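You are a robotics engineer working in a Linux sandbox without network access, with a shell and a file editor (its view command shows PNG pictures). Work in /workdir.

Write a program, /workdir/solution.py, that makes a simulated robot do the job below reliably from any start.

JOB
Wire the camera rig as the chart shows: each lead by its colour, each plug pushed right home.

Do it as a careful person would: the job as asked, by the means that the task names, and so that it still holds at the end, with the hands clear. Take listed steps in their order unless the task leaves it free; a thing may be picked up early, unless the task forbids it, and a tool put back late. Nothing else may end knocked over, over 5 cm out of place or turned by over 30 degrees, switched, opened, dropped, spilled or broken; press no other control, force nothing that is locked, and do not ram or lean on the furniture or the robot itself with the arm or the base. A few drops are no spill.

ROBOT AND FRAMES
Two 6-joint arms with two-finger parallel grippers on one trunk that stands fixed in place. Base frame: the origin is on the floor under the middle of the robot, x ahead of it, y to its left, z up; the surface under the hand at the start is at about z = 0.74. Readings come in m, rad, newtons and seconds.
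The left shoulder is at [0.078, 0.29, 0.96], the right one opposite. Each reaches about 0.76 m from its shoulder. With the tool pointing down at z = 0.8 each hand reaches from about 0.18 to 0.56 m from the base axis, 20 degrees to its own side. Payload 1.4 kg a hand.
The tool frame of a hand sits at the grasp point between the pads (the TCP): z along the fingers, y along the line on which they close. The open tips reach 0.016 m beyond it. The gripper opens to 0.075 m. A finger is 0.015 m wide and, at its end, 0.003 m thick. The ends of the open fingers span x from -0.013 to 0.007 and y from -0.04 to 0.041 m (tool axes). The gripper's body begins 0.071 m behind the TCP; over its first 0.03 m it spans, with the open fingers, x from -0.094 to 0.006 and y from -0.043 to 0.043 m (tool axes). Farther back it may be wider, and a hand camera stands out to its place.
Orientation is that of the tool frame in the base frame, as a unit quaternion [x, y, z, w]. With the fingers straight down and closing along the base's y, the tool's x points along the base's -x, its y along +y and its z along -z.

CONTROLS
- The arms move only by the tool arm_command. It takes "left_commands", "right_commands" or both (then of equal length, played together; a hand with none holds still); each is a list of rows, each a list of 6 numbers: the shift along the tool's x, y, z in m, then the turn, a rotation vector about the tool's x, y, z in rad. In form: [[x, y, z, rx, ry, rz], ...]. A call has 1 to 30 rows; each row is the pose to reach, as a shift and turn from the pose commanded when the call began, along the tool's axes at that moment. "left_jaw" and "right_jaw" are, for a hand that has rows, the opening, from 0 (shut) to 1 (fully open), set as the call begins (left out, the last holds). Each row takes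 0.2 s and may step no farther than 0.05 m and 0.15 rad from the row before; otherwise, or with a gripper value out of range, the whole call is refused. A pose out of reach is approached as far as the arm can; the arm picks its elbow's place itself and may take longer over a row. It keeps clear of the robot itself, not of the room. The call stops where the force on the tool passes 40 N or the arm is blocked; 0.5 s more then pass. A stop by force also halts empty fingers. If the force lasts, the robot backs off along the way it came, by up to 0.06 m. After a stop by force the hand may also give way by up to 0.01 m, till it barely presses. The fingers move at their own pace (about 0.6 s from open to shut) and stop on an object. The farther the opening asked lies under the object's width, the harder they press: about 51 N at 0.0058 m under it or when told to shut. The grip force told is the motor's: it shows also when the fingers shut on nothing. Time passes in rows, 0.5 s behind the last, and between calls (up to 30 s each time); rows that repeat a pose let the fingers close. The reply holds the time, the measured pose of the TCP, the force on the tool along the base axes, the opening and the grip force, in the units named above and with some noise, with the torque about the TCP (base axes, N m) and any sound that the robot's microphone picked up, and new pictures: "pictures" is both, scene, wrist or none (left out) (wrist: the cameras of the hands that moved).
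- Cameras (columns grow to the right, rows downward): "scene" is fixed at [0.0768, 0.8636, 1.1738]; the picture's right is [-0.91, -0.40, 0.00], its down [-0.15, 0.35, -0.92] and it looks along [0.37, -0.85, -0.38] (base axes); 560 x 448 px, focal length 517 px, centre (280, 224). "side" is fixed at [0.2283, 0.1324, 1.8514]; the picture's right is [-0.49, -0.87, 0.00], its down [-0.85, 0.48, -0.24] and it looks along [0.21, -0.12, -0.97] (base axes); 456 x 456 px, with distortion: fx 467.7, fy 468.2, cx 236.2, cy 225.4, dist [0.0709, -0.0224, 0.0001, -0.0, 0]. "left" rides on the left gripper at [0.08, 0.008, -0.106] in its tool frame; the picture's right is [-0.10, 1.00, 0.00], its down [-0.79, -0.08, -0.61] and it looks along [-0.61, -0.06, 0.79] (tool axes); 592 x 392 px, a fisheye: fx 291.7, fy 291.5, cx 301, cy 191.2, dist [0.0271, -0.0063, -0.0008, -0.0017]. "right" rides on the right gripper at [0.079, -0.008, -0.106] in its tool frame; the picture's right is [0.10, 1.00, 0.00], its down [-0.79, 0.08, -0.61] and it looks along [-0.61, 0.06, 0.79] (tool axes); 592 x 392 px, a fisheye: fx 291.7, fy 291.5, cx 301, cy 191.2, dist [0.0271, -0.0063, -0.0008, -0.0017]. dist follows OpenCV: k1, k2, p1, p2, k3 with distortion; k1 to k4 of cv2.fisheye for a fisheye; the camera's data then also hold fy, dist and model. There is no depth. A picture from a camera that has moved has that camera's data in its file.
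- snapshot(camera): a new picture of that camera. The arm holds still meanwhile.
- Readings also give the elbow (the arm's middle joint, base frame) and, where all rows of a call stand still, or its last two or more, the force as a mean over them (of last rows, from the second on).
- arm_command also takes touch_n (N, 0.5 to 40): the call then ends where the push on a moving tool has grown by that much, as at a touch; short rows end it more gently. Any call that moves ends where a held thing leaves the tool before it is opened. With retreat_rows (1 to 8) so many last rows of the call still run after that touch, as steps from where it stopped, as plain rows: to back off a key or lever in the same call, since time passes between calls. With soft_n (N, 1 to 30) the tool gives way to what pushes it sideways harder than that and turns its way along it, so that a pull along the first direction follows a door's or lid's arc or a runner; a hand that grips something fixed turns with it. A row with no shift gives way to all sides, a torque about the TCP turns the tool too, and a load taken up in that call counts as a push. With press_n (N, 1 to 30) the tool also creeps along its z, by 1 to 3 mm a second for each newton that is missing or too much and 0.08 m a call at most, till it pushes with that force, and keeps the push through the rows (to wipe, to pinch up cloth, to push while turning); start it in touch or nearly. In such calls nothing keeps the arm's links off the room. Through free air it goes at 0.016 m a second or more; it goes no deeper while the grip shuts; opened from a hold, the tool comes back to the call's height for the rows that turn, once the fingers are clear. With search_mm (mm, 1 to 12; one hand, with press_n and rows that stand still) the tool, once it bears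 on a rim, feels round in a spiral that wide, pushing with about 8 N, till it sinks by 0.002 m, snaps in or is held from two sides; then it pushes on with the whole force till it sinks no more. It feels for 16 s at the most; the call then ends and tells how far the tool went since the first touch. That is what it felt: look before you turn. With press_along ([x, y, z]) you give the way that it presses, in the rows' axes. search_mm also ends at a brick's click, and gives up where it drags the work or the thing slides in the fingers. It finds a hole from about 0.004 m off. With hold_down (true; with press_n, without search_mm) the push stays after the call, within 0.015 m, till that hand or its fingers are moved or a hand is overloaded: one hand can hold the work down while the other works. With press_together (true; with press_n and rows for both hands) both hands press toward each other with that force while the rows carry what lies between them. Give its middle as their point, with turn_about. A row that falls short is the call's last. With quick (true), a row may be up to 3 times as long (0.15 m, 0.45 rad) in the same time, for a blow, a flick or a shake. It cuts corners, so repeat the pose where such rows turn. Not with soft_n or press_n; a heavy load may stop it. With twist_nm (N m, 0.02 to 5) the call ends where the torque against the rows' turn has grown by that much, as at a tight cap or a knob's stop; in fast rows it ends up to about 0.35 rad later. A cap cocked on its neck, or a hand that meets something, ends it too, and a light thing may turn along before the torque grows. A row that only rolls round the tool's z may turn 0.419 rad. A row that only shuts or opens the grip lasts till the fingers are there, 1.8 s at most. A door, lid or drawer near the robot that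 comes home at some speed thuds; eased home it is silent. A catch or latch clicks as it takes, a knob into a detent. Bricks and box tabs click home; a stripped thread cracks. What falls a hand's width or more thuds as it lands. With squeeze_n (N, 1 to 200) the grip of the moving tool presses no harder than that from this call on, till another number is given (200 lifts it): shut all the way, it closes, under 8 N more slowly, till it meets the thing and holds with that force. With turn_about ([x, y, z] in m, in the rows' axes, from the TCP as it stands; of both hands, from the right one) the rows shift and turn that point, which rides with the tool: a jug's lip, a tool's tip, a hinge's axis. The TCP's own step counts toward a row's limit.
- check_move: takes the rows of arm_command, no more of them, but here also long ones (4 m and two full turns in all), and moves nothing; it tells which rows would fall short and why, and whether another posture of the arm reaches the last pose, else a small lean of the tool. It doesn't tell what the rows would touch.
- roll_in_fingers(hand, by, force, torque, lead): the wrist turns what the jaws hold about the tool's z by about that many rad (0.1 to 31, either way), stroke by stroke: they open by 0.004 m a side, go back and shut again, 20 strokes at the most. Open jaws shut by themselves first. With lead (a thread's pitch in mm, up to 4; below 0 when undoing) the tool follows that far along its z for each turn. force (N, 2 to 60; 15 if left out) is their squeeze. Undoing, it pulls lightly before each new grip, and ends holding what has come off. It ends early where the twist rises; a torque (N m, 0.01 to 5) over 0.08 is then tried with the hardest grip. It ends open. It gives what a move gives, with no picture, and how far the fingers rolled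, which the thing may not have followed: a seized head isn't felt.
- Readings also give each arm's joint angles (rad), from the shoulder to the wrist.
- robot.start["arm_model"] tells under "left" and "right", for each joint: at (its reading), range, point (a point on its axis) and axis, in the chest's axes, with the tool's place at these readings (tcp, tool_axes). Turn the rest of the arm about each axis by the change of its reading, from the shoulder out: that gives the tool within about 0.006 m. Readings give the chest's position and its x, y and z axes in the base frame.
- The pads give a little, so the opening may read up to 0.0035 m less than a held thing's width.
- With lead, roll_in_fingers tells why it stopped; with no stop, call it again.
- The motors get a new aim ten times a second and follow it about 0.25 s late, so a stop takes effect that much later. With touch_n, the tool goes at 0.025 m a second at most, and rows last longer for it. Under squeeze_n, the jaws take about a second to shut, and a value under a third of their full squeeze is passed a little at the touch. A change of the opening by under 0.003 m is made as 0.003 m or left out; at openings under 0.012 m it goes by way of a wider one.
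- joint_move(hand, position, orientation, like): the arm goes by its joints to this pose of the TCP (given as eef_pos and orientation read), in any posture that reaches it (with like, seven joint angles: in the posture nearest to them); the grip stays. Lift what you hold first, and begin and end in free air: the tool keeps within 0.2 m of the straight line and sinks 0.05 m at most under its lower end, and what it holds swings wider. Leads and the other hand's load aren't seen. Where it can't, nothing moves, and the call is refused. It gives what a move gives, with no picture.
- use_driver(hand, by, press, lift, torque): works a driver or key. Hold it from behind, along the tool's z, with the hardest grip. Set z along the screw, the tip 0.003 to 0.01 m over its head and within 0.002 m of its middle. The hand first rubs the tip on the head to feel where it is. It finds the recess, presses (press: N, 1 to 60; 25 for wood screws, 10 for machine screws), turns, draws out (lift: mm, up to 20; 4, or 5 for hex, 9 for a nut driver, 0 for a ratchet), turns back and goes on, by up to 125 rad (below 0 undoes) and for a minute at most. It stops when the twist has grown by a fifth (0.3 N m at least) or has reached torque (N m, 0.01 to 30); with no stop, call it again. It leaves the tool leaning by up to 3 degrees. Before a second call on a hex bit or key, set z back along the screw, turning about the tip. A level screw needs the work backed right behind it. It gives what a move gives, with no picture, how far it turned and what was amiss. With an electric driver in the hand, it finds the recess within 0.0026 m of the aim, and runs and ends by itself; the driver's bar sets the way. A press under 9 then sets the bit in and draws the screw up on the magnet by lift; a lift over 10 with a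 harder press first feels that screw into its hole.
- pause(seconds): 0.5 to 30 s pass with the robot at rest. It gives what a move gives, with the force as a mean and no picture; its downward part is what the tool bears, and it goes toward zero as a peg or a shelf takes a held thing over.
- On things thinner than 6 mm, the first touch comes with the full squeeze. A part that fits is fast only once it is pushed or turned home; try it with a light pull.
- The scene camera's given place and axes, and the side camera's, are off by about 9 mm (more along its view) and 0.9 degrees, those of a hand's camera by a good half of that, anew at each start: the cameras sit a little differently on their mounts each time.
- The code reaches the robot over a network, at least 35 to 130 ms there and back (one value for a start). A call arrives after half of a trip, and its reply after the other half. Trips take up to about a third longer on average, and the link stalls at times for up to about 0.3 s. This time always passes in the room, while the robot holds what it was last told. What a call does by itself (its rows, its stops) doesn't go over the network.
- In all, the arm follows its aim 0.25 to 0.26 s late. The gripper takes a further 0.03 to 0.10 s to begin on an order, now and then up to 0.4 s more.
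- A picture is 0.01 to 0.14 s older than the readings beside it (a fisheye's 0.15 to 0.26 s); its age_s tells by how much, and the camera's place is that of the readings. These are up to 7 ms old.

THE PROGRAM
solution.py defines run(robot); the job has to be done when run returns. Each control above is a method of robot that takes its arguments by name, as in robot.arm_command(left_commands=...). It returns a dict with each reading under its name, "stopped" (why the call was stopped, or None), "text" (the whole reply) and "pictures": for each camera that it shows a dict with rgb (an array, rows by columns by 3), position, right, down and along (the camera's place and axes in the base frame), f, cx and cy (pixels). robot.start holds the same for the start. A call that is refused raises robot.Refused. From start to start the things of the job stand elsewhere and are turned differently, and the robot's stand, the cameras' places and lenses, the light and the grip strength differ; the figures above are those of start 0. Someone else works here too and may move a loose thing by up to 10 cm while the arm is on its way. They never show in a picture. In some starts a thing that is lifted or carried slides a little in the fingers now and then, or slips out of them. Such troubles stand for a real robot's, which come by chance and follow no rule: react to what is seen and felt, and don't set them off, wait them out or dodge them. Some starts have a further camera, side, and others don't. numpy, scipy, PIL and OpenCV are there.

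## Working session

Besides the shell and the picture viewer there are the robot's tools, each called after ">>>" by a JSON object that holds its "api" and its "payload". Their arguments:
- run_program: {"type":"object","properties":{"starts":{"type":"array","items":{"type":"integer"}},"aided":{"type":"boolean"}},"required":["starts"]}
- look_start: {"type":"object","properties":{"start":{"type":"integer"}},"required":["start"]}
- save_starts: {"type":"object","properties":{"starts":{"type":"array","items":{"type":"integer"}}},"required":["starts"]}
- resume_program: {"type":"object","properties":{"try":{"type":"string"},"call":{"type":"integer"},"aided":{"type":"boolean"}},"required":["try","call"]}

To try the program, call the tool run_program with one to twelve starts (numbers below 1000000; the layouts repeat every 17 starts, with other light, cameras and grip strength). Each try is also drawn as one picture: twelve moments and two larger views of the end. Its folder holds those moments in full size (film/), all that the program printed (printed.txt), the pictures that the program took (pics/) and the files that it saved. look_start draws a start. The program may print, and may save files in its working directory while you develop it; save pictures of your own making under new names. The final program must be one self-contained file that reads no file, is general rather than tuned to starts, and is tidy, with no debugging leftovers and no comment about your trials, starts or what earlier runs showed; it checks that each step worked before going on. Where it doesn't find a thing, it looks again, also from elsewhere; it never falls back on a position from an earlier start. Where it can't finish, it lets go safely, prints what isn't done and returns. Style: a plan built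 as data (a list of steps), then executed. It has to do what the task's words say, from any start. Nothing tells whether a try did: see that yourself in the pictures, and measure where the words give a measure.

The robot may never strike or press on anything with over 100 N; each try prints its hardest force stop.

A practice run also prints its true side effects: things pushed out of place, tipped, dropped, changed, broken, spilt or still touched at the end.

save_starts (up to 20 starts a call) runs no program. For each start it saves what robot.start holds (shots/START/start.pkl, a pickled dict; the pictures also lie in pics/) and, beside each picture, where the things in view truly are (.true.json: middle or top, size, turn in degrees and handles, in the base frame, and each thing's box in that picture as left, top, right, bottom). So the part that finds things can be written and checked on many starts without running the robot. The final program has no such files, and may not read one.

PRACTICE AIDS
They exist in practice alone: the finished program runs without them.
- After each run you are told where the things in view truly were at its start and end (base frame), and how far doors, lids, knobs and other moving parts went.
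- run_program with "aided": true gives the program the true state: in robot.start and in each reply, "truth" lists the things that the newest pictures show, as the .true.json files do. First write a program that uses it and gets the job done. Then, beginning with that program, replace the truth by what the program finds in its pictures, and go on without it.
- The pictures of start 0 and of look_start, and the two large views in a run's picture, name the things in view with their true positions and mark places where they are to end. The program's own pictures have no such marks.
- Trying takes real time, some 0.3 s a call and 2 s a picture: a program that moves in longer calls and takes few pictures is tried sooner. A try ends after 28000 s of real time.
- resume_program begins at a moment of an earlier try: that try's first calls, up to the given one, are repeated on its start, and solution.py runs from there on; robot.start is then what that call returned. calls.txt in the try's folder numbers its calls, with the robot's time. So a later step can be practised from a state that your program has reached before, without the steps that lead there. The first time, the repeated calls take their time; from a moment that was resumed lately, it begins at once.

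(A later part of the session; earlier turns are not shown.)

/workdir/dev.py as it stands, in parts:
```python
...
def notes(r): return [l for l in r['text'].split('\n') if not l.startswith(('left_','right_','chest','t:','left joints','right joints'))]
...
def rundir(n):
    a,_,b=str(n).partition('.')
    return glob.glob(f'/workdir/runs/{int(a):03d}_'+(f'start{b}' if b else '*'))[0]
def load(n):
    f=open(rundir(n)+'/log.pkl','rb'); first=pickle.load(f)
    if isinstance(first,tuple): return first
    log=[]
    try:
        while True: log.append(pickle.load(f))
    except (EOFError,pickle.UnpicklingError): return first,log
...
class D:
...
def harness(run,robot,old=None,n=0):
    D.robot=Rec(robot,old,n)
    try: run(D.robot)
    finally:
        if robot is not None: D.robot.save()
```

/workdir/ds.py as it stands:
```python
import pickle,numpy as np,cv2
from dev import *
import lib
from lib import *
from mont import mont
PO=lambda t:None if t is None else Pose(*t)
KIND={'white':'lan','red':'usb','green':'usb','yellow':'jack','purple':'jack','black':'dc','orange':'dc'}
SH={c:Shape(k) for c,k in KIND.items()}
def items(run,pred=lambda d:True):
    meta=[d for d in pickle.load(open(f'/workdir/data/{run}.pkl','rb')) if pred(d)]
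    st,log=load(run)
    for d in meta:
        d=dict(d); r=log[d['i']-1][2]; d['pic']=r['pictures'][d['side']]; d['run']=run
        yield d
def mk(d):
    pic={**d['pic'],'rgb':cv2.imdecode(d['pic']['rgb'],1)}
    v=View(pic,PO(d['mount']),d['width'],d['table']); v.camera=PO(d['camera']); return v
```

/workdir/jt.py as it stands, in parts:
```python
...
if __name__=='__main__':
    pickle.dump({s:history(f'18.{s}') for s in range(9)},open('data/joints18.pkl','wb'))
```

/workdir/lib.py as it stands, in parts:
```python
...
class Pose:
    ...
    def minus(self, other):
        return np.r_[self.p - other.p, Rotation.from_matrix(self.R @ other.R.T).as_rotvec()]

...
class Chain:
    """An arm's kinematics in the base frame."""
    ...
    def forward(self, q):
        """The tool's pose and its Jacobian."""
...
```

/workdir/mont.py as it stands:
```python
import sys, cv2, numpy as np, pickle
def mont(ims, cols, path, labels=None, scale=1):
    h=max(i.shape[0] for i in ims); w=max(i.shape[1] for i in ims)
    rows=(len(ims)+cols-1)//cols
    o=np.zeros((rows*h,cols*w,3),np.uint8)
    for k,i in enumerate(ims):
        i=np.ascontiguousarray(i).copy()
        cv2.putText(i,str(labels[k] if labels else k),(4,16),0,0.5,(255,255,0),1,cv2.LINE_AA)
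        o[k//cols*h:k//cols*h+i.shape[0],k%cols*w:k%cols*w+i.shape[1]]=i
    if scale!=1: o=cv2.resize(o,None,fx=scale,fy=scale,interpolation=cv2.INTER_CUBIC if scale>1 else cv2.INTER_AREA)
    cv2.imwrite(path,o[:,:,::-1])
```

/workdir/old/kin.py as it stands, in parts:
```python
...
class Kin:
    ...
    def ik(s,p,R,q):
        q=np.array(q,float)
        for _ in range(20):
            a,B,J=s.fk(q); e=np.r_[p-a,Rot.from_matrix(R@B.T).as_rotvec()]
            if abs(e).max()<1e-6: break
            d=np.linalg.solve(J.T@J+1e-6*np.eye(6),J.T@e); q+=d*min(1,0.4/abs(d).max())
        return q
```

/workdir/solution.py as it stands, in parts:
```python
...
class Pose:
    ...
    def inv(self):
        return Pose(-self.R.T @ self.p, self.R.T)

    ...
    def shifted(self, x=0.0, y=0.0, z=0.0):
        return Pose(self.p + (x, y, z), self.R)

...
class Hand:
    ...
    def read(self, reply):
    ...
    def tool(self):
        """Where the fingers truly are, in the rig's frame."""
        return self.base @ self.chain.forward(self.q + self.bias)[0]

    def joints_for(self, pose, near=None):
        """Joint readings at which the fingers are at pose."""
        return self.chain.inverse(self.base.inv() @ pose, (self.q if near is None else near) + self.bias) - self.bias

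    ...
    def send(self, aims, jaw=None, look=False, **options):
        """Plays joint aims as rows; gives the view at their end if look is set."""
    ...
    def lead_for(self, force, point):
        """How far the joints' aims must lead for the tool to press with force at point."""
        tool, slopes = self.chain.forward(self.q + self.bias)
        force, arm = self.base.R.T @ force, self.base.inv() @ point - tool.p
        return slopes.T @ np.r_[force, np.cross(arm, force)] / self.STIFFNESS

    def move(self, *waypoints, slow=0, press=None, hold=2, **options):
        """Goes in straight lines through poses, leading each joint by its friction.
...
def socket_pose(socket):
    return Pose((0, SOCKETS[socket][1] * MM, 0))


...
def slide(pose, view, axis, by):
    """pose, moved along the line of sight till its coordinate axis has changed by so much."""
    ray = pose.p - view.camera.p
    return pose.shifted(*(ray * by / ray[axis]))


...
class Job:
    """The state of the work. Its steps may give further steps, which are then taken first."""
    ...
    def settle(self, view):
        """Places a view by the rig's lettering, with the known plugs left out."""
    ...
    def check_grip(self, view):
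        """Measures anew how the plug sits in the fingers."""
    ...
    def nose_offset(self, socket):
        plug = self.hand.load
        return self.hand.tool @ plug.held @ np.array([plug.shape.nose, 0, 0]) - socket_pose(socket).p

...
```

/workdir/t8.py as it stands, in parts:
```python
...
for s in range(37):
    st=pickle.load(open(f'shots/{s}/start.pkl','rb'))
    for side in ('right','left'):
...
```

View /workdir/v/a.png

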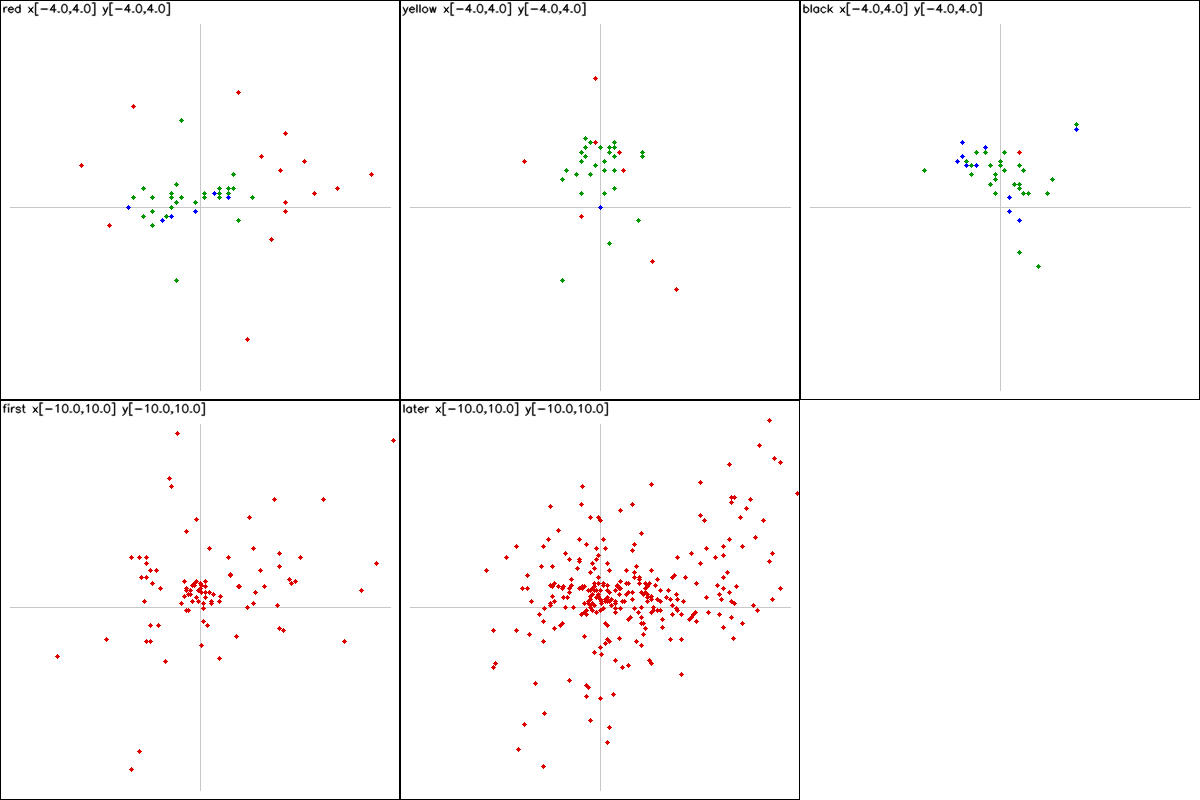

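```bash
cd /workdir; for s in 2 5; do grep -n 'does not go in' runs/018_start$s/printed.txt | cut -d: -f1 | tr '\n' ' '; echo; done; f(){ sed -n "$2,$3p" runs/018_start$1/printed.txt | grep -v ' grip ' | cut -c1-150; }; f 2 185 232; echo; f 5 180 225
```

```text
226 289 347 394 430 676 
254 318 371 530 568 616 820 859 
[155] pick 5 [0.0 0.0 0.0 0.0 0.0 0.0] plug [-94.9 -48.6 -37.8  -0.0  -0.2 -41.7] 0.88 off [ 9.6 -3.1  2.5 -0.8 -2.1 -0.4] [ 0.3 -0.6  2.7]
[155] pick 5 [0.0 0.0 0.0 0.0 0.0 0.0] plug [-98.7 -45.6 -35.4   0.3   0.7 -42.0] 0.68 off [13.2 -6.1 -0.3 -1.4 -2.7 -0.1] [ 0.3 -0.6  2.7]
[156] pick 5 [0.0 0.0 0.0 0.0 0.0 0.0] plug [-96.7 -46.3 -37.9  -0.0  -0.1 -43.4] 0.93 off [ 6.3 -0.8  3.7 -0.5 -2.9  0.3] [ 0.9 -0.5  2.3]
[157] pick 4 [0.0 0.0 0.0 0.0 0.0 0.0] plug [-95.4 -46.5 -36.9  -0.0  -0.1 -44.6] 0.85 off [ 4.1  0.7 -0.2 -0.4 -3.3  0.1] [ 0.8 -0.5  3.0]
[157] pick 4 [0.0 0.0 0.0 0.0 0.0 0.0] plug [-95.0 -46.9 -37.1  -0.1  -0.3 -44.6] 0.87 off [ 3.6  1.1  0.1 -0.3 -3.1  0.1] [ 0.8 -0.5  3.0]
[158] pick 5 [0.0 0.0 0.0 0.0 0.0 0.0] plug [-98.6 -44.8 -36.8   0.0   0.0 -49.8] 0.1 off [ 8.3 -0.6  1.2 -0.3 -3.9  5.3] [-0.1  0.5  7.2]
pick: the plug is not under the hand
[160] ===== orange LAMP/POWER [-147.5 -382.8  -35.4    0.0    0.0    9.7] try 1
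[161] note 12 [ 1.4  1.4  1.1  1.1 -0.4 -0.1] or(-149,-386,11 s0.86 c0.00 v0.00 t5) or(-159,-338,12 s0.83 c0.00 v0.00 t6)
[162] pick 0 [0.0 0.0 0.0 0.0 0.0 0.0] plug [-148.7 -387.4  -37.3   -0.0   -0.0   11.4] 0.98 off [-1.2  2.5 21.7 -0.3 -0.5  0.0] [-0.3  0.4  0.9]
[163] pick 0 [0.0 0.0 0.0 0.0 0.0 0.0] plug [-148.4 -387.8  -37.4    0.1   -0.4   11.6] 0.98 off [ 0.8  0.7 -1.0 -0.3 -0.7  0.0] [-2.5  0.4  8.2]
[163] pick 0 [0.0 0.0 0.0 0.0 0.0 0.0] plug [-145.9 -387.2  -38.5    0.1   -0.9   11.6] 0.94 off [-1.6  0.1  0.3 -0.3 -0.2 -0.0] [-2.5  0.4  8.2]
[164] pick 0 [0.0 0.0 0.0 0.0 0.0 0.0] plug [-145.0 -387.5  -37.8    0.0   -0.1   12.8] 0.77 off [-1.1  0.2 -0.9 -0.4 -1.4 -1.2] [-2.3  0.3  6.4]
[164] width 0.0115 54.3
[166] peck aim [0.0 0.0] raw [ 1.3 -1.2  8.9] nose [ 0.0 -1.2  9.5] [-4.1  0.0  0.1]
[167] peck aim [0.0 0.0] raw [ 0.2 -0.9  6.5] nose [ 0.0 -0.9  6.6] [-4.0 -0.2  0.8]
[168] peck aim [0.0 0.0] raw [-0.1 -0.0  4.7] nose [ 0.0 -0.0  4.7] [-4.1 -0.0  0.2]
[169] peck aim [0.0 1.2] raw [ 0.5 -0.4  5.9] nose [ 0.0 -0.5  6.1] [-4.3 -0.2  1.4]
[170] peck aim [ 0.0 -1.2] raw [ 0.2  0.4 -0.3] nose [ 0.0  0.4 -0.3] [-2.9  0.0 -1.3]
   [171] !! arm_command ['stopped in row 4 (right hand): the arm was blocked; the commanded pose is now the measured one']
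[171] push 10 17 [-2.9  1.2 -1.3  0.4  0.7  0.4] nose [-6.8  2.8 -5.7] [0.1 1.8 0.8] [ 0.7  0.1 -0.4] [] [] stopped in row 4 (right hand): the arm was
[173] peck aim [1.2 0.0] raw [-0.3  4.4  0.4] nose [-0.0  4.4  0.3] [-4.1 -0.7  0.8]
[174] peck aim [-1.2  0.0] raw [-0.2  5.9  0.3] nose [0.0 5.9 0.2] [-4.0  0.7 -0.4]
[175] peck aim [0.0 0.0] raw [-0.0  6.3 -0.4] nose [-0.0  6.3 -0.4] [-4.3  0.5  0.1]
[176] peck aim [0.0 2.2] raw [0.4 5.0 1.7] nose [0.0 5.0 1.9] [-3.9  0.4 -0.1]
[177] peck aim [ 0.0 -2.2] raw [-0.3  3.9 -2.1] nose [-0.0  4.0 -2.3] [-3.4  0.0  0.1]
[178] peck aim [2.2 0.0] raw [-0.3  6.7  1.8] nose [0.0 6.7 1.6] [-4.1  0.1  0.6]
[179] peck aim [-2.2  0.0] raw [ 0.9  0.3 -0.1] nose [0.0 0.3 0.3] [-3.7  0.2 -0.7]
insert: the plug does not go in
[180] put down [-150.0 -419.0  -35.3    0.0    0.0    0.0]
[184] ===== orange SUPPLY/LAMP [-158.6 -337.8  -35.5    0.0    0.0   11.9] try 1
[185] note 0 [0.0 0.0 0.0 0.0 0.0 0.0] or(-150,-409,-1 s0.83 c0.06 v0.00 t5) or(-146,-289,25 s0.75 c0.08 v0.00 t11)
[186] note 7 [ 1.5  0.2  0.5 -0.1 -0.4  0.2] or(-143,-287,25 s0.77 c0.00 v0.00 t7)
[187] pick 7 [ 0.4 -0.8  0.4 -0.1 -0.2 -0.3] plug [-142.2 -287.4  -37.0   -0.0    0.0   24.9] 1.0 off [-5.6 -0.3 20.0 -0.4  0.7 -0.3] [-0.3 -0.0  0.6]
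[188] pick 6 [-0.4  0.1 -0.1  0.0  0.1  0.0] plug [-142.0 -287.4  -37.4    0.1   -0.3   25.0] 0.96 off [-0.7  0.1 -0.9 -0.4  0.7 -0.3] [-3.4 -0.7 10.5

[150] push 10 32 [-1.1 -1.3 -0.4 -0.3  0.4  0.1] nose [ 6.0 -0.3  1.7] [-1.5 -1.7  0.0] [-5.9  1.1 -2.3] [([0.52, -0.026, 0.781], -90.0, 90), ([0.525,
   [151] !! arm_command ['heard: snap']
[151] push 28 28 [ 0.9 -0.4  1.0  0.1 -0.2 -0.0] nose [11.5 -0.2  2.7] [-1.3 -3.3  0.1] [-5.3 -1.1 -4.4] [([0.525, -0.026, 0.781], -90.0, 90), ([0.525
[155] seat CAMERA B/SYNC 36 [ 0.8 -0.1 -0.2  0.0  0.7  0.7] 0.92 1.0 [0.8 0.4]
[155] note 36 [ 0.9  0.3  0.1  0.1 -0.2 -0.3] re(-38,207,47 s0.87 c0.00 v0.00 t11) gr(-58,68,-2 s0.84 c0.00 v0.00 t3) gr(-48,100,-18 s0.87 c0.00 v0.00
[155] ===== orange LAMP/POWER [ -52.8 -375.1  -35.3    0.0    0.0  -31.7] try 1
[156] note 21 [ 2.1  0.9  0.7  1.1 -0.4 -0.2] or(-26,-333,-30 s0.88 c0.06 v0.00 t7) or(-53,-375,-31 s0.85 c0.07 v0.00 t6)
[157] pick 13 [ 0.8  1.4  0.7  0.4 -0.2  0.2] plug [ -51.8 -375.8  -36.0   -0.1   -0.4  -31.3] 1.0 off [ 0.0  2.3 22.5  1.0  0.1 -0.0] [-0.1  0.0  0.6
[158] pick 9 [-0.1  0.1 -0.2 -0.0  0.1  0.0] plug [ -52.9 -375.1  -35.6   -0.1   -0.3  -31.1] 1.0 off [ 4.2  1.4 -1.0  0.8 -0.2 -0.2] [-2.9  0.4  6.0]
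[158] pick 9 [-0.1  0.1 -0.2 -0.0  0.1  0.0] plug [ -50.9 -376.2  -36.6   -0.2   -0.8  -31.1] 0.95 off [ 2.2  2.4  0.3  1.1  0.3 -0.1] [-2.9  0.4  6.0
[159] pick 10 [ 0.3  0.2  0.2  0.1 -0.0  0.0] plug [ -48.8 -372.9  -36.2   -0.0    0.0  -26.6] 0.5 off [ 1.7  1.1 -0.4  0.6 -0.4 -4.6] [-2.0  0.2  4.1
[159] width 0.0115 59.4
[161] peck aim [0.0 0.0] raw [ 1.4  1.0 -0.4] nose [0.0 1.0 0.3] [-2.6 -0.1 -1.6]
[162] push 10 16 [-1.3  0.4 -0.4  0.0  0.4 -0.1] nose [2.3 1.2 0.4] [ 0.9 -1.2 -2.7] [-5.9 -0.2 -3.7] [] [] None
   [163] !! arm_command ['heard: snap', 'stopped in row 6 (right hand): the arm was blocked; the commanded pose is now the measured one']
[163] push 28 14 [ 0.9  0.4 -0.1 -0.1 -0.3  0.0] nose [8.1 0.7 0.9] [ 0.6 -2.6 -2.6] [-0.0  0.1 -4.2] [] ['snap'] stopped in row 6 (right hand): the a
[167] seat LAMP/POWER 18 [ 0.2  0.6 -0.4 -0.1 -0.3 -3.2] 1.0 1.0 [ 0.2 -0.0]
[167] note 18 [ 0.5 -0.4  0.2  0.0 -0.2  0.1] or(-22,-323,-8 s0.86 c0.00 v0.00 t6)
[167] ===== orange SUPPLY/LAMP [ -21.9 -322.8  -35.3    0.0    0.0   -7.8] try 1
[168] note 15 [-0.0  0.2  0.2 -0.1 -0.0  0.1] or(-22,-323,-9 s0.88 c0.00 v0.00 t8)
[169] pick 11 [ 0.3 -0.1  0.9 -0.1 -0.1  0.0] plug [ -22.8 -323.0  -34.3   -0.0   -0.5   -8.4] 1.0 off [ 1.0 -1.7 19.4 -0.0  0.8 -0.4] [-0.2 -0.4  0.9
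[170] pick 9 [-0.1  0.3 -0.4 -0.0  0.1 -0.0] plug [ -23.1 -323.2  -34.6   -0.0   -0.3   -8.9] 0.95 off [ 0.7 -1.6 -1.0 -0.1  0.5  0.1] [-1.4 -0.1  4.2
[170] pick 9 [-0.1  0.3 -0.4 -0.0  0.1 -0.0] plug [ -20.8 -323.4  -35.6   -0.1   -1.0   -9.0] 0.94 off [-1.4 -1.4  0.4 -0.0  1.1  0.2] [-1.4 -0.1  4.2
[171] pick 12 [ 0.2 -0.0  0.1  0.0 -0.1  0.0] plug [ -20.4 -322.8  -35.3   -0.0   -0.3   -8.4] 0.85 off [-0.2 -0.1 -0.2  0.0  0.1 -0.2] [-0.3 -0.2  1.
[171] width 0.0115 60.7
[173] peck aim [0.0 0.0] raw [ 1.4  0.4 -0.2] nose [0.0 0.3 0.5] [-3.2 -0.2 -0.0]
[174] push 10 24 [-1.8 -0.1 -0.2 -0.1  0.5 -0.1] nose [1.7 0.3 0.6] [0.2 1.3 0.3] [-8.2 -0.3 -2.5] [] [] None
   [175] !! arm_command ['heard: snap', 'stopped in row 5 (right hand): the arm was blocked; the commanded pose is now the measured one']
[175] push 28 16 [ 1.9 -0.2 -0.4 -0.0 -0.5 -0.0] nose [7.8 0.2 1.5] [0.3 0.0 0.2] [-0.0  1.2 -3.7] [] ['snap'] stopped in row 5 (right hand): the arm 
[179] seat SUPPLY/LAMP 15 [ 0.8  0.2 -0.4  0.0  1.2  0.1] 0.99 1.0 [0.8 0.5]
[179] note 15 [ 0.0 -0.3  0.6 -0.0 -0.1  0.0] 
[179] ===== red CAMERA A/DATA [-37.8 207.0 -35.8   0.0   0.0  47.0] try 1
[181] note 18 [ 0.3  0.8 -1.3  0.6 -0.3 -0.2] wh(-95,289,2 s0.92 c0.00 v0.00 t14) wh(-69,342,-2 s0.91 c0.00 v0.00 t14) re(-38,207,46 s0.83 c0.03 v0.00
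[182] pick 14 [-0.1  0.7 -0.6  0.2  0.1 -0.0] plug [-37.4 207.9 -36.3   0.1  -0.7  46.2] 0.99 off [ 1.5  4.0 20.1  0.8  0.9 -0.1] [ 0.1 -0.0  0.4]
[183] pick 11 [-0.2  0.1  0.1 -0.0  0.0 -0.0] plug [-37.5 207.7 -36.3   0.1  -0.6  46.2] 0.98 off [0.5 4.6 0.8 0.7 0.9 0.2] [-1.7  0.1  4.7]
[183] pick 11 [-0.2  0.1  0.1 -0.0  0.0 -0.0] plug [-38.2 207.0 -35.8   0.0  -0.3  46.4] 0.98 off [1.2 5.3 0.2 0.9 0.6 0.0] [-1.7  0.1  4.7]
[184] pick 10 [ 0.4  0.5  0.1  0.0 -0.1  0.1] plug [-34.0 205.7 -36.0  -0.0  -0.4  44.1] 0.96 off [-1.2  3.5  0.3  0.9  0.5  2.8] [-1.2 -0.0  5.1]
[184] pick 10 [ 0.4  0.5  0.1  0.0 -0.1  0.1] plug [-34.1 205.6 -35.9  -0.0  -0.4  44.0] 0.96 off [-1.1  3.6  0.2  0.9  0.4  2.8] [-1.2 -0.0  5.1]
[185] pick 10 [ 0.0 -0.1 -0.2  0.0 -0.0 -0.0] plug [-34.9 206.8 -35.5   0.4  -0.4  45.3] 0.92 off [ 1.5  1.4 -0.3  0.4 -0.3  1.5] [-0.5 -0.5  4.9]
[185] width 0.016 60.2
```

```bash
cd /workdir; cat > t9.py <<'E'
from ds import *
import re,collections
J=pickle.load(open('data/joints18.pkl','rb'))
class R: pass
ok=[];bl=[];cnt=collections.Counter();dts=[]
for s in J:
    st=pickle.load(open(f'shots/{s}/start.pkl','rb'))
    for side in J[s]:
        ch=Chain(st,side); t0=0
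        for c in J[s][side]:
            dt=c['t']-t0; t0=c['t']
            if c['quick'] and len(c['rows'])==4:
                e=ch.forward(c['rows'][-1])[0].minus(ch.forward(c['before'] if c['stopped'] else c['after'])[0])
                e0=ch.forward(c['rows'][-1])[0].minus(ch.forward(c['before'])[0])
                (bl if c['stopped'] else ok).append((np.linalg.norm(e[:3])*1e3,np.linalg.norm(e[3:])*1e3,np.linalg.norm(e0[:3])*1e3,np.linalg.norm(e0[3:])*1e3,dt))
            elif c['quick']: cnt[len(c['rows']),re.sub(r'\(.*hand\)','',str(c['stopped']))[:45]]+=1; dts.append((len(c['rows']),bool(c['stopped']),dt))
            elif c['stopped']: print(s,side,c['i'],c['stopped'],len(c['rows']))
ok=np.array(ok);bl=np.array(bl)
print(len(ok),np.percentile(ok,[0,10,50,90,100],axis=0)); print(len(bl),np.percentile(bl,[0,10,50,90,100],axis=0))
for k,v in sorted(cnt.items()): print(k,v)
print(np.array(sorted(dts))[::8].T)
E
python t9.py; grep -n 'def push' -A14 old/job_017.py | head -50; grep -n '26' old/job_017.py
```

```text
2 right 230 stopped in row 3 (right hand): the force on the tool passed its limit at 40 N (the readings are from after the stop); the commanded pose is now the measured one 3
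4 left 34 stopped in row 5 (left hand): the held thing left the tool; the commanded pose is now the measured one 12
4 left 388 stopped in row 3 (left hand): the force on the tool passed its limit at 40 N (the readings are from after the stop); the commanded pose is now the measured one 9
222 [[ 59.7 180.1  65.1 203.6   1.4]
 [ 66.6 225.8  71.0 245.8   1.4]
 [ 76.4 263.3  79.7 275.7   1.5]
 [ 85.0 294.8  88.4 313.4   1.6]
 [ 89.5 321.1  93.3 331.7   1.7]]
28 [[ 76.7 243.1  76.7 243.1   1.9]
 [ 78.5 271.2  78.5 271.2   2.0]
 [ 83.1 283.5  83.1 283.5   2.0]
 [ 89.5 312.0  89.5 312.0   2.0]
 [ 95.2 324.1  95.2 324.1   2.1]]
(7, 'None') 1
(8, 'None') 37
(8, 'stopped in row 5 : the arm was blocked (hand ') 9
(8, 'stopped in row 5 : the arm was blocked; the c') 60
(8, 'stopped in row 6 : the arm was blocked (hand ') 3
(8, 'stopped in row 6 : the arm was blocked; the c') 45
(9, 'stopped in row 6 : the arm was blocked; the c') 7
[[7.0 8.0 8.0 8.0 8.0 8.0 8.0 8.0 8.0 8.0 8.0 8.0 8.0 8.0 8.0 8.0 8.0 8.0 8.0 8.0 9.0]
 [0.0 0.0 0.0 0.0 0.0 1.0 1.0 1.0 1.0 1.0 1.0 1.0 1.0 1.0 1.0 1.0 1.0 1.0 1.0 1.0 1.0]
 [2.2 2.3 2.3 2.3 2.3 1.6 1.6 1.6 1.6 1.6 1.6 1.7 1.7 1.7 1.7 1.7 1.7 1.7 1.7 1.8 1.8]]
286:            for forces in ((4, 7, 9, 9), (12, 16, 20, 20, 12, 5, 5), (9, 13, 19, 26, 26, 13, 5, 5), (9, 13, 22, 32, 32, 13, 5, 5)):
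```

```bash
cd /workdir; python - <<'E'
from dev import *
st,log=load('18.2')
for i in (169,170,171):
    n,k,r=log[i]; print(i+1,r['text'][:900]); print([x for x in r.keys()]);print()
E
grep -E '^ *\[(22[6-9]|23[01])\]' runs/018_start2/printed.txt | cut -c1-200
```

```text
170 t: 368.3
left_eef_pos: [0.3289, 0.407, 0.9746]
left_orientation: [-0.016, 0.994, -0.013, 0.103]
left_contact_force: [0.3, -0.3, -0.2]
left_mean force: [-0.18, -0.26, 0.04]
left_ft_torque: [0.01, 0.0, -0.02]
left_gripper_width: 0.0605
left_grasp_force: 0.0
left_joint angles: [-0.384, 0.052, 0.0, 1.777, 1.129, 1.473, -0.344]
left_elbow: [0.0909, 0.3131, 1.2238]
right_eef_pos: [0.5057, -0.3858, 0.7865]
right_orientation: [-0.012, 0.977, -0.008, 0.213]
right_contact_force: [-3.0, 0.4, -0.6]
right_mean force: [-2.96, 0.08, -1.23]
right_ft_torque: [-0.03, 0.03, -0.04]
right_gripper_width: 0.0115
right_grasp_force: 53.9
right_joint angles: [-0.195, 0.679, 0.0, 1.731, 0.307, 1.499, -0.206]
right_elbow: [0.242, -0.3358, 1.166]
right joints allow a turn about the tool's z of: [2.269, -1.92]
chest position: [-0.0002, 0.0001, 0.9599]
chest axes: [[1.0, 0.0, 0.0], [0.0, 1.0, 0.0], [0.0, 0.0, 1.0]]
st
['stopped', 'text', 't', 'left_eef_pos', 'left_orientation', 'left_contact_force', 'left_mean force', 'left_ft_torque', 'left_gripper_width', 'left_grasp_force', 'left_joint angles', 'left_elbow', 'right_eef_pos', 'right_orientation', 'right_contact_force', 'right_mean force', 'right_ft_torque', 'right_gripper_width', 'right_grasp_force', 'right_joint angles', 'right_elbow', "right joints allow a turn about the tool's z of", 'chest position', 'chest axes', 'stops so far', 'truth', 'pictures']

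171 t: 370.3
left_eef_pos: [0.329, 0.4069, 0.9747]
left_orientation: [-0.015, 0.994, -0.013, 0.103]
left_contact_force: [0.0, 0.1, 0.6]
left_ft_torque: [0.01, 0.03, -0.02]
left_gripper_width: 0.0605
left_grasp_force: 0.2
left_joint angles: [-0.384, 0.052, 0.0, 1.777, 1.129, 1.473, -0.344]
left_elbow: [0.0909, 0.3131, 1.2238]
right_eef_pos: [0.5027, -0.3862, 0.7851]
right_orientation: [-0.015, 0.978, -0.01, 0.21]
right_contact_force: [0.7, 0.1, -0.4]
right_ft_torque: [0.0, 0.03, -0.03]
right_gripper_width: 0.0115
right_grasp_force: 54.5
right_joint angles: [-0.197, 0.675, 0.0, 1.74, 0.307, 1.503, -0.213]
right_elbow: [0.242, -0.3358, 1.166]
right joints allow a turn about the tool's z of: [2.269, -1.92]
chest position: [-0.0002, 0.0001, 0.9599]
chest axes: [[1.0, 0.0, 0.0], [0.0, 1.0, 0.0], [0.0, 0.0, 1.0]]
stops so far: 7
stopped in row 4 (right hand): the arm was blocked; the commanded pose
['stopped', 'text', 't', 'left_eef_pos', 'left_orientation', 'left_contact_force', 'left_ft_torque', 'left_gripper_width', 'left_grasp_force', 'left_joint angles', 'left_elbow', 'right_eef_pos', 'right_orientation', 'right_contact_force', 'right_ft_torque', 'right_gripper_width', 'right_grasp_force', 'right_joint angles', 'right_elbow', "right joints allow a turn about the tool's z of", 'chest position', 'chest axes', 'stops so far', 'stopped in row 4 (right hand)', 'truth', 'pictures']

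172 t: 371.5
left_eef_pos: [0.329, 0.4069, 0.9747]
left_orientation: [-0.015, 0.994, -0.013, 0.103]
left_contact_force: [0.6, 0.5, 0.3]
left_ft_torque: [0.0, -0.01, 0.0]
left_gripper_width: 0.0605
left_grasp_force: 0.0
left_joint angles: [-0.384, 0.052, 0.0, 1.777, 1.129, 1.473, -0.344]
left_elbow: [0.0909, 0.3131, 1.2238]
right_eef_pos: [0.5033, -0.383, 0.7854]
right_orientation: [-0.02, 0.977, -0.001, 0.212]
right_contact_force: [0.3, -0.2, -0.1]
right_ft_torque: [-0.01, 0.04, -0.04]
right_gripper_width: 0.0115
right_grasp_force: 53.8
right_joint angles: [-0.195, 0.675, 0.0, 1.74, 0.309, 1.484, -0.218]
right_elbow: [0.241, -0.3357, 1.1659]
right joints allow a turn about the tool's z of: [2.269, -1.745]
chest position: [-0.0002, 0.0001, 0.9599]
chest axes: [[1.0, 0.0, 0.0], [0.0, 1.0, 0.0], [0.0, 0.0, 1.0]]
stops so far: 7
['stopped', 'text', 't', 'left_eef_pos', 'left_orientation', 'left_contact_force', 'left_ft_torque', 'left_gripper_width', 'left_grasp_force', 'left_joint angles', 'left_elbow', 'right_eef_pos', 'right_orientation', 'right_contact_force', 'right_ft_torque', 'right_gripper_width', 'right_grasp_force', 'right_joint angles', 'right_elbow', "right joints allow a turn about the tool's z of", 'chest position', 'chest axes', 'stops so far', 'truth', 'pictures']

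[226] grip 7 [ 0.3  0.7  0.6 -0.0 -0.1  0.1] change [ 0.1 -0.2  0.3 -0.0 -1.0 -0.3] [0.97, 0.97] 0.0115 plug [  -8.7 -384.9   -4.2   -0.2   -0.4   -0.4] []
[226] peck aim [2.2 0.0] raw [-0.2  1.5 -4.2] nose [-0.0  1.5 -4.3] [-5.7  0.0  0.0]
[227] grip 10 [-0.2 -1.2 -0.6 -0.0  0.0 -0.2] change [-0.1  0.3 -0.1  0.0  0.4  0.3] [1.0, 1.0] 0.0115 plug [  -8.1 -387.2   -3.4   -0.3    0.7    0.4] []
[227] peck aim [-2.2  0.0] raw [ 0.4 -0.7 -3.5] nose [-0.0 -0.7 -3.2] [-5.1  0.1 -0.8]
[228] put down [-150.0 -449.8  -35.3    0.0    0.0    0.0]
   [230] !! arm_command ['stopped in row 3 (right hand): the force on the tool passed its limit at 40 N (the readings are from after the stop); the commanded pose is now the measured one']
```

```bash
cd /workdir; cat > exp1.py <<'E'
import sys; sys.path.insert(0,'/workdir')
from dev import *
CASES={'18.0':192,'18.2':165,'18.5':397}
def run(robot):
    for r,n in CASES.items():
        t=[l for l in open(rundir(r)+'/calls.txt')]
        st,log=load(r)
        if abs(log[n-1][2]['t']-robot.start['t'])<0.3: break
    del log
    g={'__name__':'x'}; exec(compile(open(rundir(r)+'/solution.py').read(),'sol','exec'),g); globals().update({k:v for k,v in g.items() if k not in('run','__name__')})
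    old=Job.insert
    def insert(self,socket):
        if len(D.robot.log)<n: return old(self,socket)
        test(self,socket); raise SystemExit
    Job.insert=insert
    import io,contextlib
    say=D.say.__func__
    D.say=classmethod(lambda c,*a: say(c,*a) if len(c.robot.log)>=n else None)
    try: harness(g['_run'],robot,r,n)
    except SystemExit: pass
def land(h,start,goal,press,before=()):
    a,b=h.joints_for(start),h.joints_for(goal); way=np.where(b>a,1,-1); lead=way*h.drag-h.sag
    swing=a-way*(np.maximum(abs(b-a),0.007)+h.drag)-h.sag
    pre=[h.joints_for(p)-way*h.drag-h.sag for p in before]
    aims=pre+[swing]*2+[a+lead]*2+[a+(b-a)*s+lead for s in (.33,.66,1)]
    aims+=[aims[-1]+press*s for s in(.5,1,1,1)]
    return h.send(aims,look=True)
def lags(h):
    q=h.q.copy(); out=[]
    for s in (1,-1,1,-1):
        h.send([q+s*np.array([.03,.03,.03,.03,.03,.03])]*4); out.append(h.aim-h.motors)
    out=np.array(out)*1e3; print('mean lag',out.mean(0),'half',(out[::2].mean(0)-out[1::2].mean(0))/2,'sag',h.sag*1e3,'drag',h.drag*1e3)
def test(job,socket):
    h=job.hand; plug=h.load; hole=socket_pose(socket)
    tf=lambda d,a: hole.shifted(d-plug.shape.nose,*a)@plug.held.inv()
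    h.move(tf(-.05,(0,.03))); lags(h)
    P=h.commanded; t0=h.reply['t']
    rep=h.robot.joint_move(hand=h.side,position=P.p.tolist(),orientation=Rotation.from_matrix(P.R).as_quat().tolist(),like=list(h.reply[h.side+'_joint angles']))
    h.read(rep); print('joint_move',rep['t']-t0,notes(rep),(h.aim-h.motors)*1e3)
    h.move(tf(-.05,(0,.03))); lags(h)
    h.sag=h.sag*0
    h.move(tf(-.02,(0,.0)),tf(-.008,(0,-.007)))
    rng=np.random.default_rng(0)
    for k in range(16):
        aim=np.array([0,-.008])+(rng.uniform(-.002,.002,2) if k>4 else 0)
        view=job.settle(land(h,tf(-.003,aim),tf(.001,aim),h.lead_for(np.array([2.,0,0]),hole.p),[tf(-.004,job.nose_offset(socket)[1:])]))
        D.say=classmethod(lambda c,*a:None)
        job.check_grip(view); raw=job.nose_offset(socket)
        plug.held=h.tool.inv()@slide(h.tool@plug.held,view,0,-raw[0])
        print(k,'aim',aim*1e3,'raw x',round(raw[0]*1e3,1),'miss',(job.nose_offset(socket)[1:]-aim)*1e3,h.force,view.patches,view.jump,(h.aim-h.motors)*1e3)
E
cp exp1.py solution.py; head -3 runs/018_start0/calls.txt; grep -E '^ *\[(165|166)\]' runs/018_start2/printed.txt | cut -c1-100;  grep -E '^ *\[(39[5-8])\]' runs/018_start5/printed.txt | cut -c1-100
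```

```text
1 2.6 s arm_command
2 5.9 s arm_command
3 7.5 s arm_command
[165] grip 14 [-0.1  1.3 -0.9  0.2  0.2  0.0] change [-0.2  0.6 -0.5 -0.0  0.8 -0.4] [0.81, 0.55] 0.
[166] grip 13 [-0.6 -0.1 -0.3  0.1  0.2  0.0] change [ 0.3 -0.7  0.6  0.0 -1.1 -0.8] [0.96, 0.96] 0.
[166] peck aim [0.0 0.0] raw [ 1.3 -1.2  8.9] nose [ 0.0 -1.2  9.5] [-4.1  0.0  0.1]
[395] pick 11 [-0.2  0.1 -0.0  0.0  0.0 -0.0] plug [-94.9 123.2 -37.0  -0.1  -0.2 -23.4] 0.73 off [ 
[395] pick 11 [-0.2  0.1 -0.0  0.0  0.0 -0.0] plug [-91.9 121.4 -38.5  -0.1  -0.3 -23.8] 0.67 off [-
[396] pick 11 [-0.2 -0.1 -0.1 -0.1  0.1 -0.1] plug [-90.3 122.2 -38.6   0.0  -0.0 -23.6] 0.68 off [-
[396] width 0.016 59.9
[397] grip 33 [-0.6 -0.3 -2.5  0.4 -0.0 -0.0] change [ 0.1 -0.2  0.2  0.1 -3.6  0.6] [1.0, 1.0] 0.01
[398] grip 24 [ 0.4  1.4 -0.1 -0.0  0.2  0.2] change [-0.0  0.2 -0.1  0.1 -0.1  0.4] [1.0, 1.0] 0.01
[398] peck aim [0.0 0.0] raw [ 1.3 11.9 11.7] nose [-0.0 11.9 12.4] [-5.4  2.3  0.3]
```

>>> {"api": "resume_program", "payload": {"try": "018_start2", "call": 165}}

```text
start 2: the program ran to its end; ended at 452 s after 28 calls; force stops 0; side effects: orange lead b is still touched; picture: runs/020_start2/film.png
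truly, at the start (base frame, m): white lead middle [0.386, 0.411, 0.743]; white plug middle [0.499, 0.453, 0.747], turned -82.0 degrees; white plug middle [0.507, 0.403, 0.747], turned -82.0 degrees; red lead middle [0.385, 0.229, 0.743]; red plug middle [0.494, 0.276, 0.746], turned -79.0 degrees; red plug middle [0.504, 0.227, 0.746], turned -79.0 degrees; green lead middle [0.327, 0.121, 0.743]; green plug middle [0.437, 0.165, 0.746], turned -80.0 degrees; green plug middle [0.446, 0.116, 0.746], turned -80.0 degrees; yellow lead middle [0.298, -0.025, 0.743]; yellow plug middle [0.408, 0.028, 0.746], turned -76.0 degrees; yellow plug middle [0.419, -0.021, 0.746], turned -76.0 degrees; purple lead middle [0.295, -0.126, 0.744]; purple plug middle [0.394, -0.052, 0.746], turned -68.0 degrees; purple plug middle [0.421, -0.131, 0.747], turned -76.0 degrees; black lead middle [0.368, -0.185, 0.743]
truly, at the end (base frame, m): white lead middle [0.386, 0.411, 0.743]; white plug middle [0.499, 0.453, 0.747], turned -82.0 degrees; white plug middle [0.507, 0.403, 0.747], turned -82.0 degrees; red lead middle [0.353, 0.266, 0.743]; red plug middle [0.476, 0.274, 0.746], turned -96.0 degrees; red plug middle [0.46, 0.237, 0.746], turned -91.0 degrees; green lead middle [0.442, 0.116, 0.771]; green plug middle [0.522, 0.194, 0.78], turned -88.0 degrees; green plug middle [0.523, 0.017, 0.781], turned -92.0 degrees; yellow lead middle [0.388, 0.076, 0.751]; yellow plug middle [0.525, 0.079, 0.781], turned -91.0 degrees; yellow plug middle [0.435, -0.046, 0.747], turned -142.0 degrees; purple lead middle [0.412, -0.081, 0.765]; purple plug middle [0.525, -0.026, 0.781], turned -90.0 degrees; purple plug middle [0.525, -0.143, 0.781], turned -90.0 degrees; black lead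 middle [0.409, -0.225, 0.762]
2.3 4.8 4.6] sag [ -1.0   2.6  12.3 -45.7  19.3   8.1] drag [ 5.6 11.0 13.6  7.8  1.0  6.2]
joint_move 0.8000000000000114 ['stops so far: 6'] [-2.5  2.3 -9.9  3.4 -6.3 -1.0]
mean lag [ 1.7 -2.4 -1.5  0.0  2.7  1.7] half [ 4.5 11.5  4.2  5.0  7.5  5.3] sag [ -0.9   2.3   9.9 -43.6  16.3   6.7] drag [ 5.6 11.1 12.5  7.0  2.7  7.0]
0 aim [ 0.0 -8.0] raw x 1.9 miss [-0.4  1.9] [-4.3 -0.2  0.3] 12 [-0.4  0.2 -0.2  0.1  0.1  0.0] [  4.9   7.4 -22.1 -37.2  -4.8   2.8]
1 aim [ 0.0 -8.0] raw x -0.1 miss [ 0.2 -1.2] [-4.0  0.1  0.4] 13 [-0.2 -0.4 -0.1 -0.0  0.1  0.1] [  3.6   4.4 -14.9 -53.7  -4.9   3.2]
2 aim [ 0.0 -8.0] raw x 0.3 miss [0.2 0.3] [-3.3 -0.4  0.0] 10 [ 0.2 -0.4  0.6  0.0 -0.1 -0.1] [  3.6   7.8 -20.1 -49.8  -9.1   2.1]
3 aim [ 0.0 -8.0] raw x -0.1 miss [ 0.4 -1.8] [-4.0  0.2 -0.1] 12 [-0.2  0.3 -0.4  0.1  0.1 -0.0] [  4.7   3.7 -15.9 -51.5  -8.0  -0.6]
4 aim [ 0.0 -8.0] raw x 0.1 miss [ 0.3 -0.2] [-4.1 -0.3  0.1] 10 [ 0.2 -0.2  0.6 -0.0 -0.1  0.0] [  5.3   4.3 -12.4 -59.0  -6.1   1.9]
5 aim [ 0.5 -8.9] raw x -0.2 miss [ 0.1 -1.6] [-4.3  0.4  0.3] 15 [-0.5  0.4 -0.6  0.0  0.2  0.0] [  5.1   4.4 -17.0 -50.1  -6.6   1.0]
6 aim [-1.8 -9.9] raw x 0.9 miss [ 0.9 -0.7] [-3.9  0.0 -0.1] 10 [ 0.4 -1.1 -0.1 -0.1 -0.1 -0.3] [  3.9   4.2 -18.2 -50.5  -7.6   0.0]
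7 aim [ 1.3 -6.3] raw x -0.8 miss [ 3.7 -1.7] [-4.7 -0.1  0.2] 9 [ 0.2  1.2  0.8  0.1 -0.0  0.2] [  2.7   6.4 -22.5 -47.7  -4.1   1.0]
8 aim [ 0.4 -7.1] raw x 0.6 miss [ 0.1 -1.6] [-3.3 -0.4  0.3] 13 [-0.4 -1.7 -0.3 -0.0  0.0 -0.3] [  4.5   4.0 -16.7 -49.0  -7.3   1.6]
9 aim [ 0.2 -6.3] raw x -1.1 miss [ 2.8 -1.5] [-4.6 -0.1  0.5] 12 [-0.2  1.3  0.2  0.1  0.1  0.3] [  4.0   4.3 -10.9 -62.9  -5.9   1.2]
10 aim [  1.3 -10.0] raw x 0.8 miss [0.8 0.0] [-4.0  0.2  0.6] 11 [ 0.1 -0.0  0.1 -0.0 -0.0 -0.0] [  2.8   6.7 -18.5 -51.4  -8.6   0.7]
11 aim [ 1.4 -9.9] raw x -0.1 miss [ 0.6 -2.1] [-3.0 -0.3  0.4] 15 [-0.2  0.4 -0.6 -0.1  0.1  0.0] [  3.4   5.5 -21.0 -44.6  -7.8   2.3]
12 aim [ 0.9 -9.3] raw x 0.4 miss [0.9 0.2] [-3.5  0.3  0.3] 10 [ 0.3 -0.9  0.5 -0.1 -0.1 -0.1] [  5.1   8.0 -20.8 -48.6  -4.1   2.5]
13 aim [ 1.5 -7.8] raw x -0.9 miss [ 2.0 -2.0] [-4.1  0.3  0.6] 12 [-0.5  0.8  0.0  0.1  0.2  0.1] [  4.8   3.4 -14.7 -54.1  -4.7   0.8]
14 aim [-0.8 -8.3] raw x 0.9 miss [ 0.0 -0.2] [-3.6 -0.0  0.1] 11 [ 0.1 -1.6  0.0 -0.1 -0.1 -0.2] [  4.9   6.6 -18.5 -50.3  -7.1   2.7]
15 aim [-1.9 -9.5] raw x -1.0 miss [ 3.2 -1.9] [-4.0 -0.1  0.1] 12 [-0.5  1.0 -0.1  0.1  0.2  0.2] [  4.0   5.9 -19.1 -51.0  -5.6  -0.3]
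```

```bash
cd /workdir; grep -n 'mean lag\|joint_move' runs/020_start2/printed.txt | cut -c1-250
```

```text
12:mean lag [  0.3  13.4 -24.4  52.4 -18.8  -5.8] half [4.1 6.7 8.5 2.3 4.8 4.6] sag [ -1.0   2.6  12.3 -45.7  19.3   8.1] drag [ 5.6 11.0 13.6  7.8  1.0  6.2]
13:joint_move 0.8000000000000114 ['stops so far: 6'] [-2.5  2.3 -9.9  3.4 -6.3 -1.0]
14:mean lag [ 1.7 -2.4 -1.5  0.0  2.7  1.7] half [ 4.5 11.5  4.2  5.0  7.5  5.3] sag [ -0.9   2.3   9.9 -43.6  16.3   6.7] drag [ 5.6 11.1 12.5  7.0  2.7  7.0]
```

```bash
cd /workdir; python - <<'E'
s=open('exp1.py').read()
s=s.replace("'drag',h.drag*1e3)","'drag',h.drag*1e3); return (out[::2].mean(0)-out[1::2].mean(0))/2e3")
s=s.replace("    h.move(tf(-.05,(0,.03))); lags(h)\n    h.sag=h.sag*0","    half=lags(h); h.drag=half+h.BACKLASH; h.sag=h.sag*0; h.lag_spread*=0")
s=s.replace("    h.move(tf(-.05,(0,.03))); lags(h)\n    P","    h.move(tf(-.05,(0,.03)))\n    P")
s=s.replace("h.force,view.patches,view.jump,(h.aim-h.motors)*1e3)","h.force,view.patches,view.jump,(h.aim-h.motors)*1e3,file=open('out.txt','a'))").replace("range(16)","range(20)")
s=s.replace("h.move(tf(-.02,(0,.0)),tf(-.008,(0,-.007)))","h.move(tf(-.02,(0,.0)),tf(-.008,(0,-.007))); h.drag=half+h.BACKLASH; h.sag=h.sag*0")
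open('exp1.py','w').write(s)
E
cp exp1.py solution.py
```

```text
(no output)
```

>>> {"api": "resume_program", "payload": {"try": "018_start0", "call": 192}}

```text
start 0: the program ran to its end; ended at 518 s after 27 calls; force stops 0; side effects: green lead b is still touched; picture: runs/021_start0/film.png
truly, at the start (base frame, m): white lead middle [0.351, 0.457, 0.743]; white plug middle [0.471, 0.445, 0.747], turned -108.0 degrees; white plug middle [0.456, 0.397, 0.747], turned -108.0 degrees; red lead middle [0.331, 0.251, 0.743]; red plug middle [0.441, 0.293, 0.746], turned -80.0 degrees; red plug middle [0.45, 0.244, 0.746], turned -80.0 degrees; green lead middle [0.268, 0.178, 0.743]; green plug middle [0.388, 0.183, 0.746], turned -98.0 degrees; green plug middle [0.379, 0.135, 0.746], turned -101.0 degrees; yellow lead middle [0.364, 0.003, 0.744]; yellow plug middle [0.484, 0.027, 0.746], turned -90.0 degrees; yellow plug middle [0.481, -0.022, 0.746], turned -91.0 degrees; purple lead middle [0.342, -0.048, 0.744]; purple plug middle [0.461, -0.072, 0.746], turned -108.0 degrees; purple plug middle [0.441, -0.117, 0.746], turned -114.0 degrees; black lead middle [0.289, -0.21, 0.743]
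truly, at the end (base frame, m): white lead middle [0.344, 0.42, 0.743]; white plug middle [0.473, 0.444, 0.747], turned -88.0 degrees; white plug middle [0.449, 0.382, 0.747], turned -90.0 degrees; red lead middle [0.331, 0.251, 0.743]; red plug middle [0.441, 0.293, 0.746], turned -81.0 degrees; red plug middle [0.45, 0.244, 0.746], turned -80.0 degrees; green lead middle [0.37, 0.049, 0.75]; green plug middle [0.404, 0.188, 0.746], turned -33.0 degrees; green plug middle [0.514, 0.017, 0.772], turned -90.0 degrees; yellow lead middle [0.416, -0.01, 0.761]; yellow plug middle [0.525, 0.079, 0.781], turned -90.0 degrees; yellow plug middle [0.525, -0.098, 0.781], turned -90.0 degrees; purple lead middle [0.411, -0.084, 0.762]; purple plug middle [0.525, -0.026, 0.781], turned -90.0 degrees; purple plug middle [0.525, -0.143, 0.781], turned -90.0 degrees; black lead middle [0.408, -0.226, 0.761]
   [28] !! arm_command ['heard: snap']
   [41] !! arm_command ['heard: snap']
   [62] !! arm_command ['stopped in row 4 (right hand): the arm was blocked; the commanded pose is now the measured one']
   [65] !! arm_command ['stopped in row 4 (right hand): the arm was blocked; the commanded pose is now the measured one']
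   [68] !! arm_command ['stopped in row 4 (right hand): the arm was blocked; the commanded pose is now the measured one']
   [72] !! arm_command ['heard: snap', 'stopped in row 5 (right hand): the arm was blocked; the commanded pose is now the measured one']
   [84] !! arm_command ['stopped in row 4 (right hand): the arm was blocked; the commanded pose is now the measured one']
   [87] !! arm_command ['stopped in row 4 (right hand): the arm was blocked; the commanded pose is now the measured one']
   [92] !! arm_command ['heard: snap', 'stopped in row 5 (right hand): the arm was blocked; the commanded pose is now the measured one']
   [104] !! arm_command ['heard: snap']
   [118] !! arm_command ['heard: snap']
   [129] !! arm_command ['stopped in row 4 (right hand): the arm was blocked; the commanded pose is now the measured one']
   [133] !! arm_command ['heard: snap', 'stopped in row 5 (right hand): the arm was blocked; the commanded pose is now the measured one']
   [145] !! arm_command ['heard: snap', 'stopped in row 5 (right hand): the arm was blocked; the commanded pose is now the measured one']
   [163] !! arm_command ['stopped in row 4 (left hand): the arm was blocked; the commanded pose is now the measured one']
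   [166] !! arm_command ['stopped in row 4 (left hand): the arm was blocked; the commanded pose is now the measured one']
insert: the plug does not go in
carry: the plug has shifted in the fingers
[192] grip 27 [-2.0 -0.8 -1.8  0.3  0.1 -0.2] change [-0.0  0.1 -0.0  0.0 -1.1 -0.1] [1.0, 1.0] 0.0162 plug [-15.4  22.2   1.1   1.1  -1.1  -0.2] [([0.507, 0.021, 0.783], -90.0, 90)]
joint_move 0.9000000000000341 ['stops so far: 12'] [  3.6 -11.8  -7.2   4.9  -5.5   3.6]
mean lag [ 2.0 -8.0  7.7 -5.5  1.3  0.3] half [ 1.0 16.4  4.9  5.2  4.8  1.5] sag [ -3.8   4.7   8.3 -40.8   5.4  -2.6] drag [ 3.8 12.9  6.8  1.9  2.1  5.1]
```

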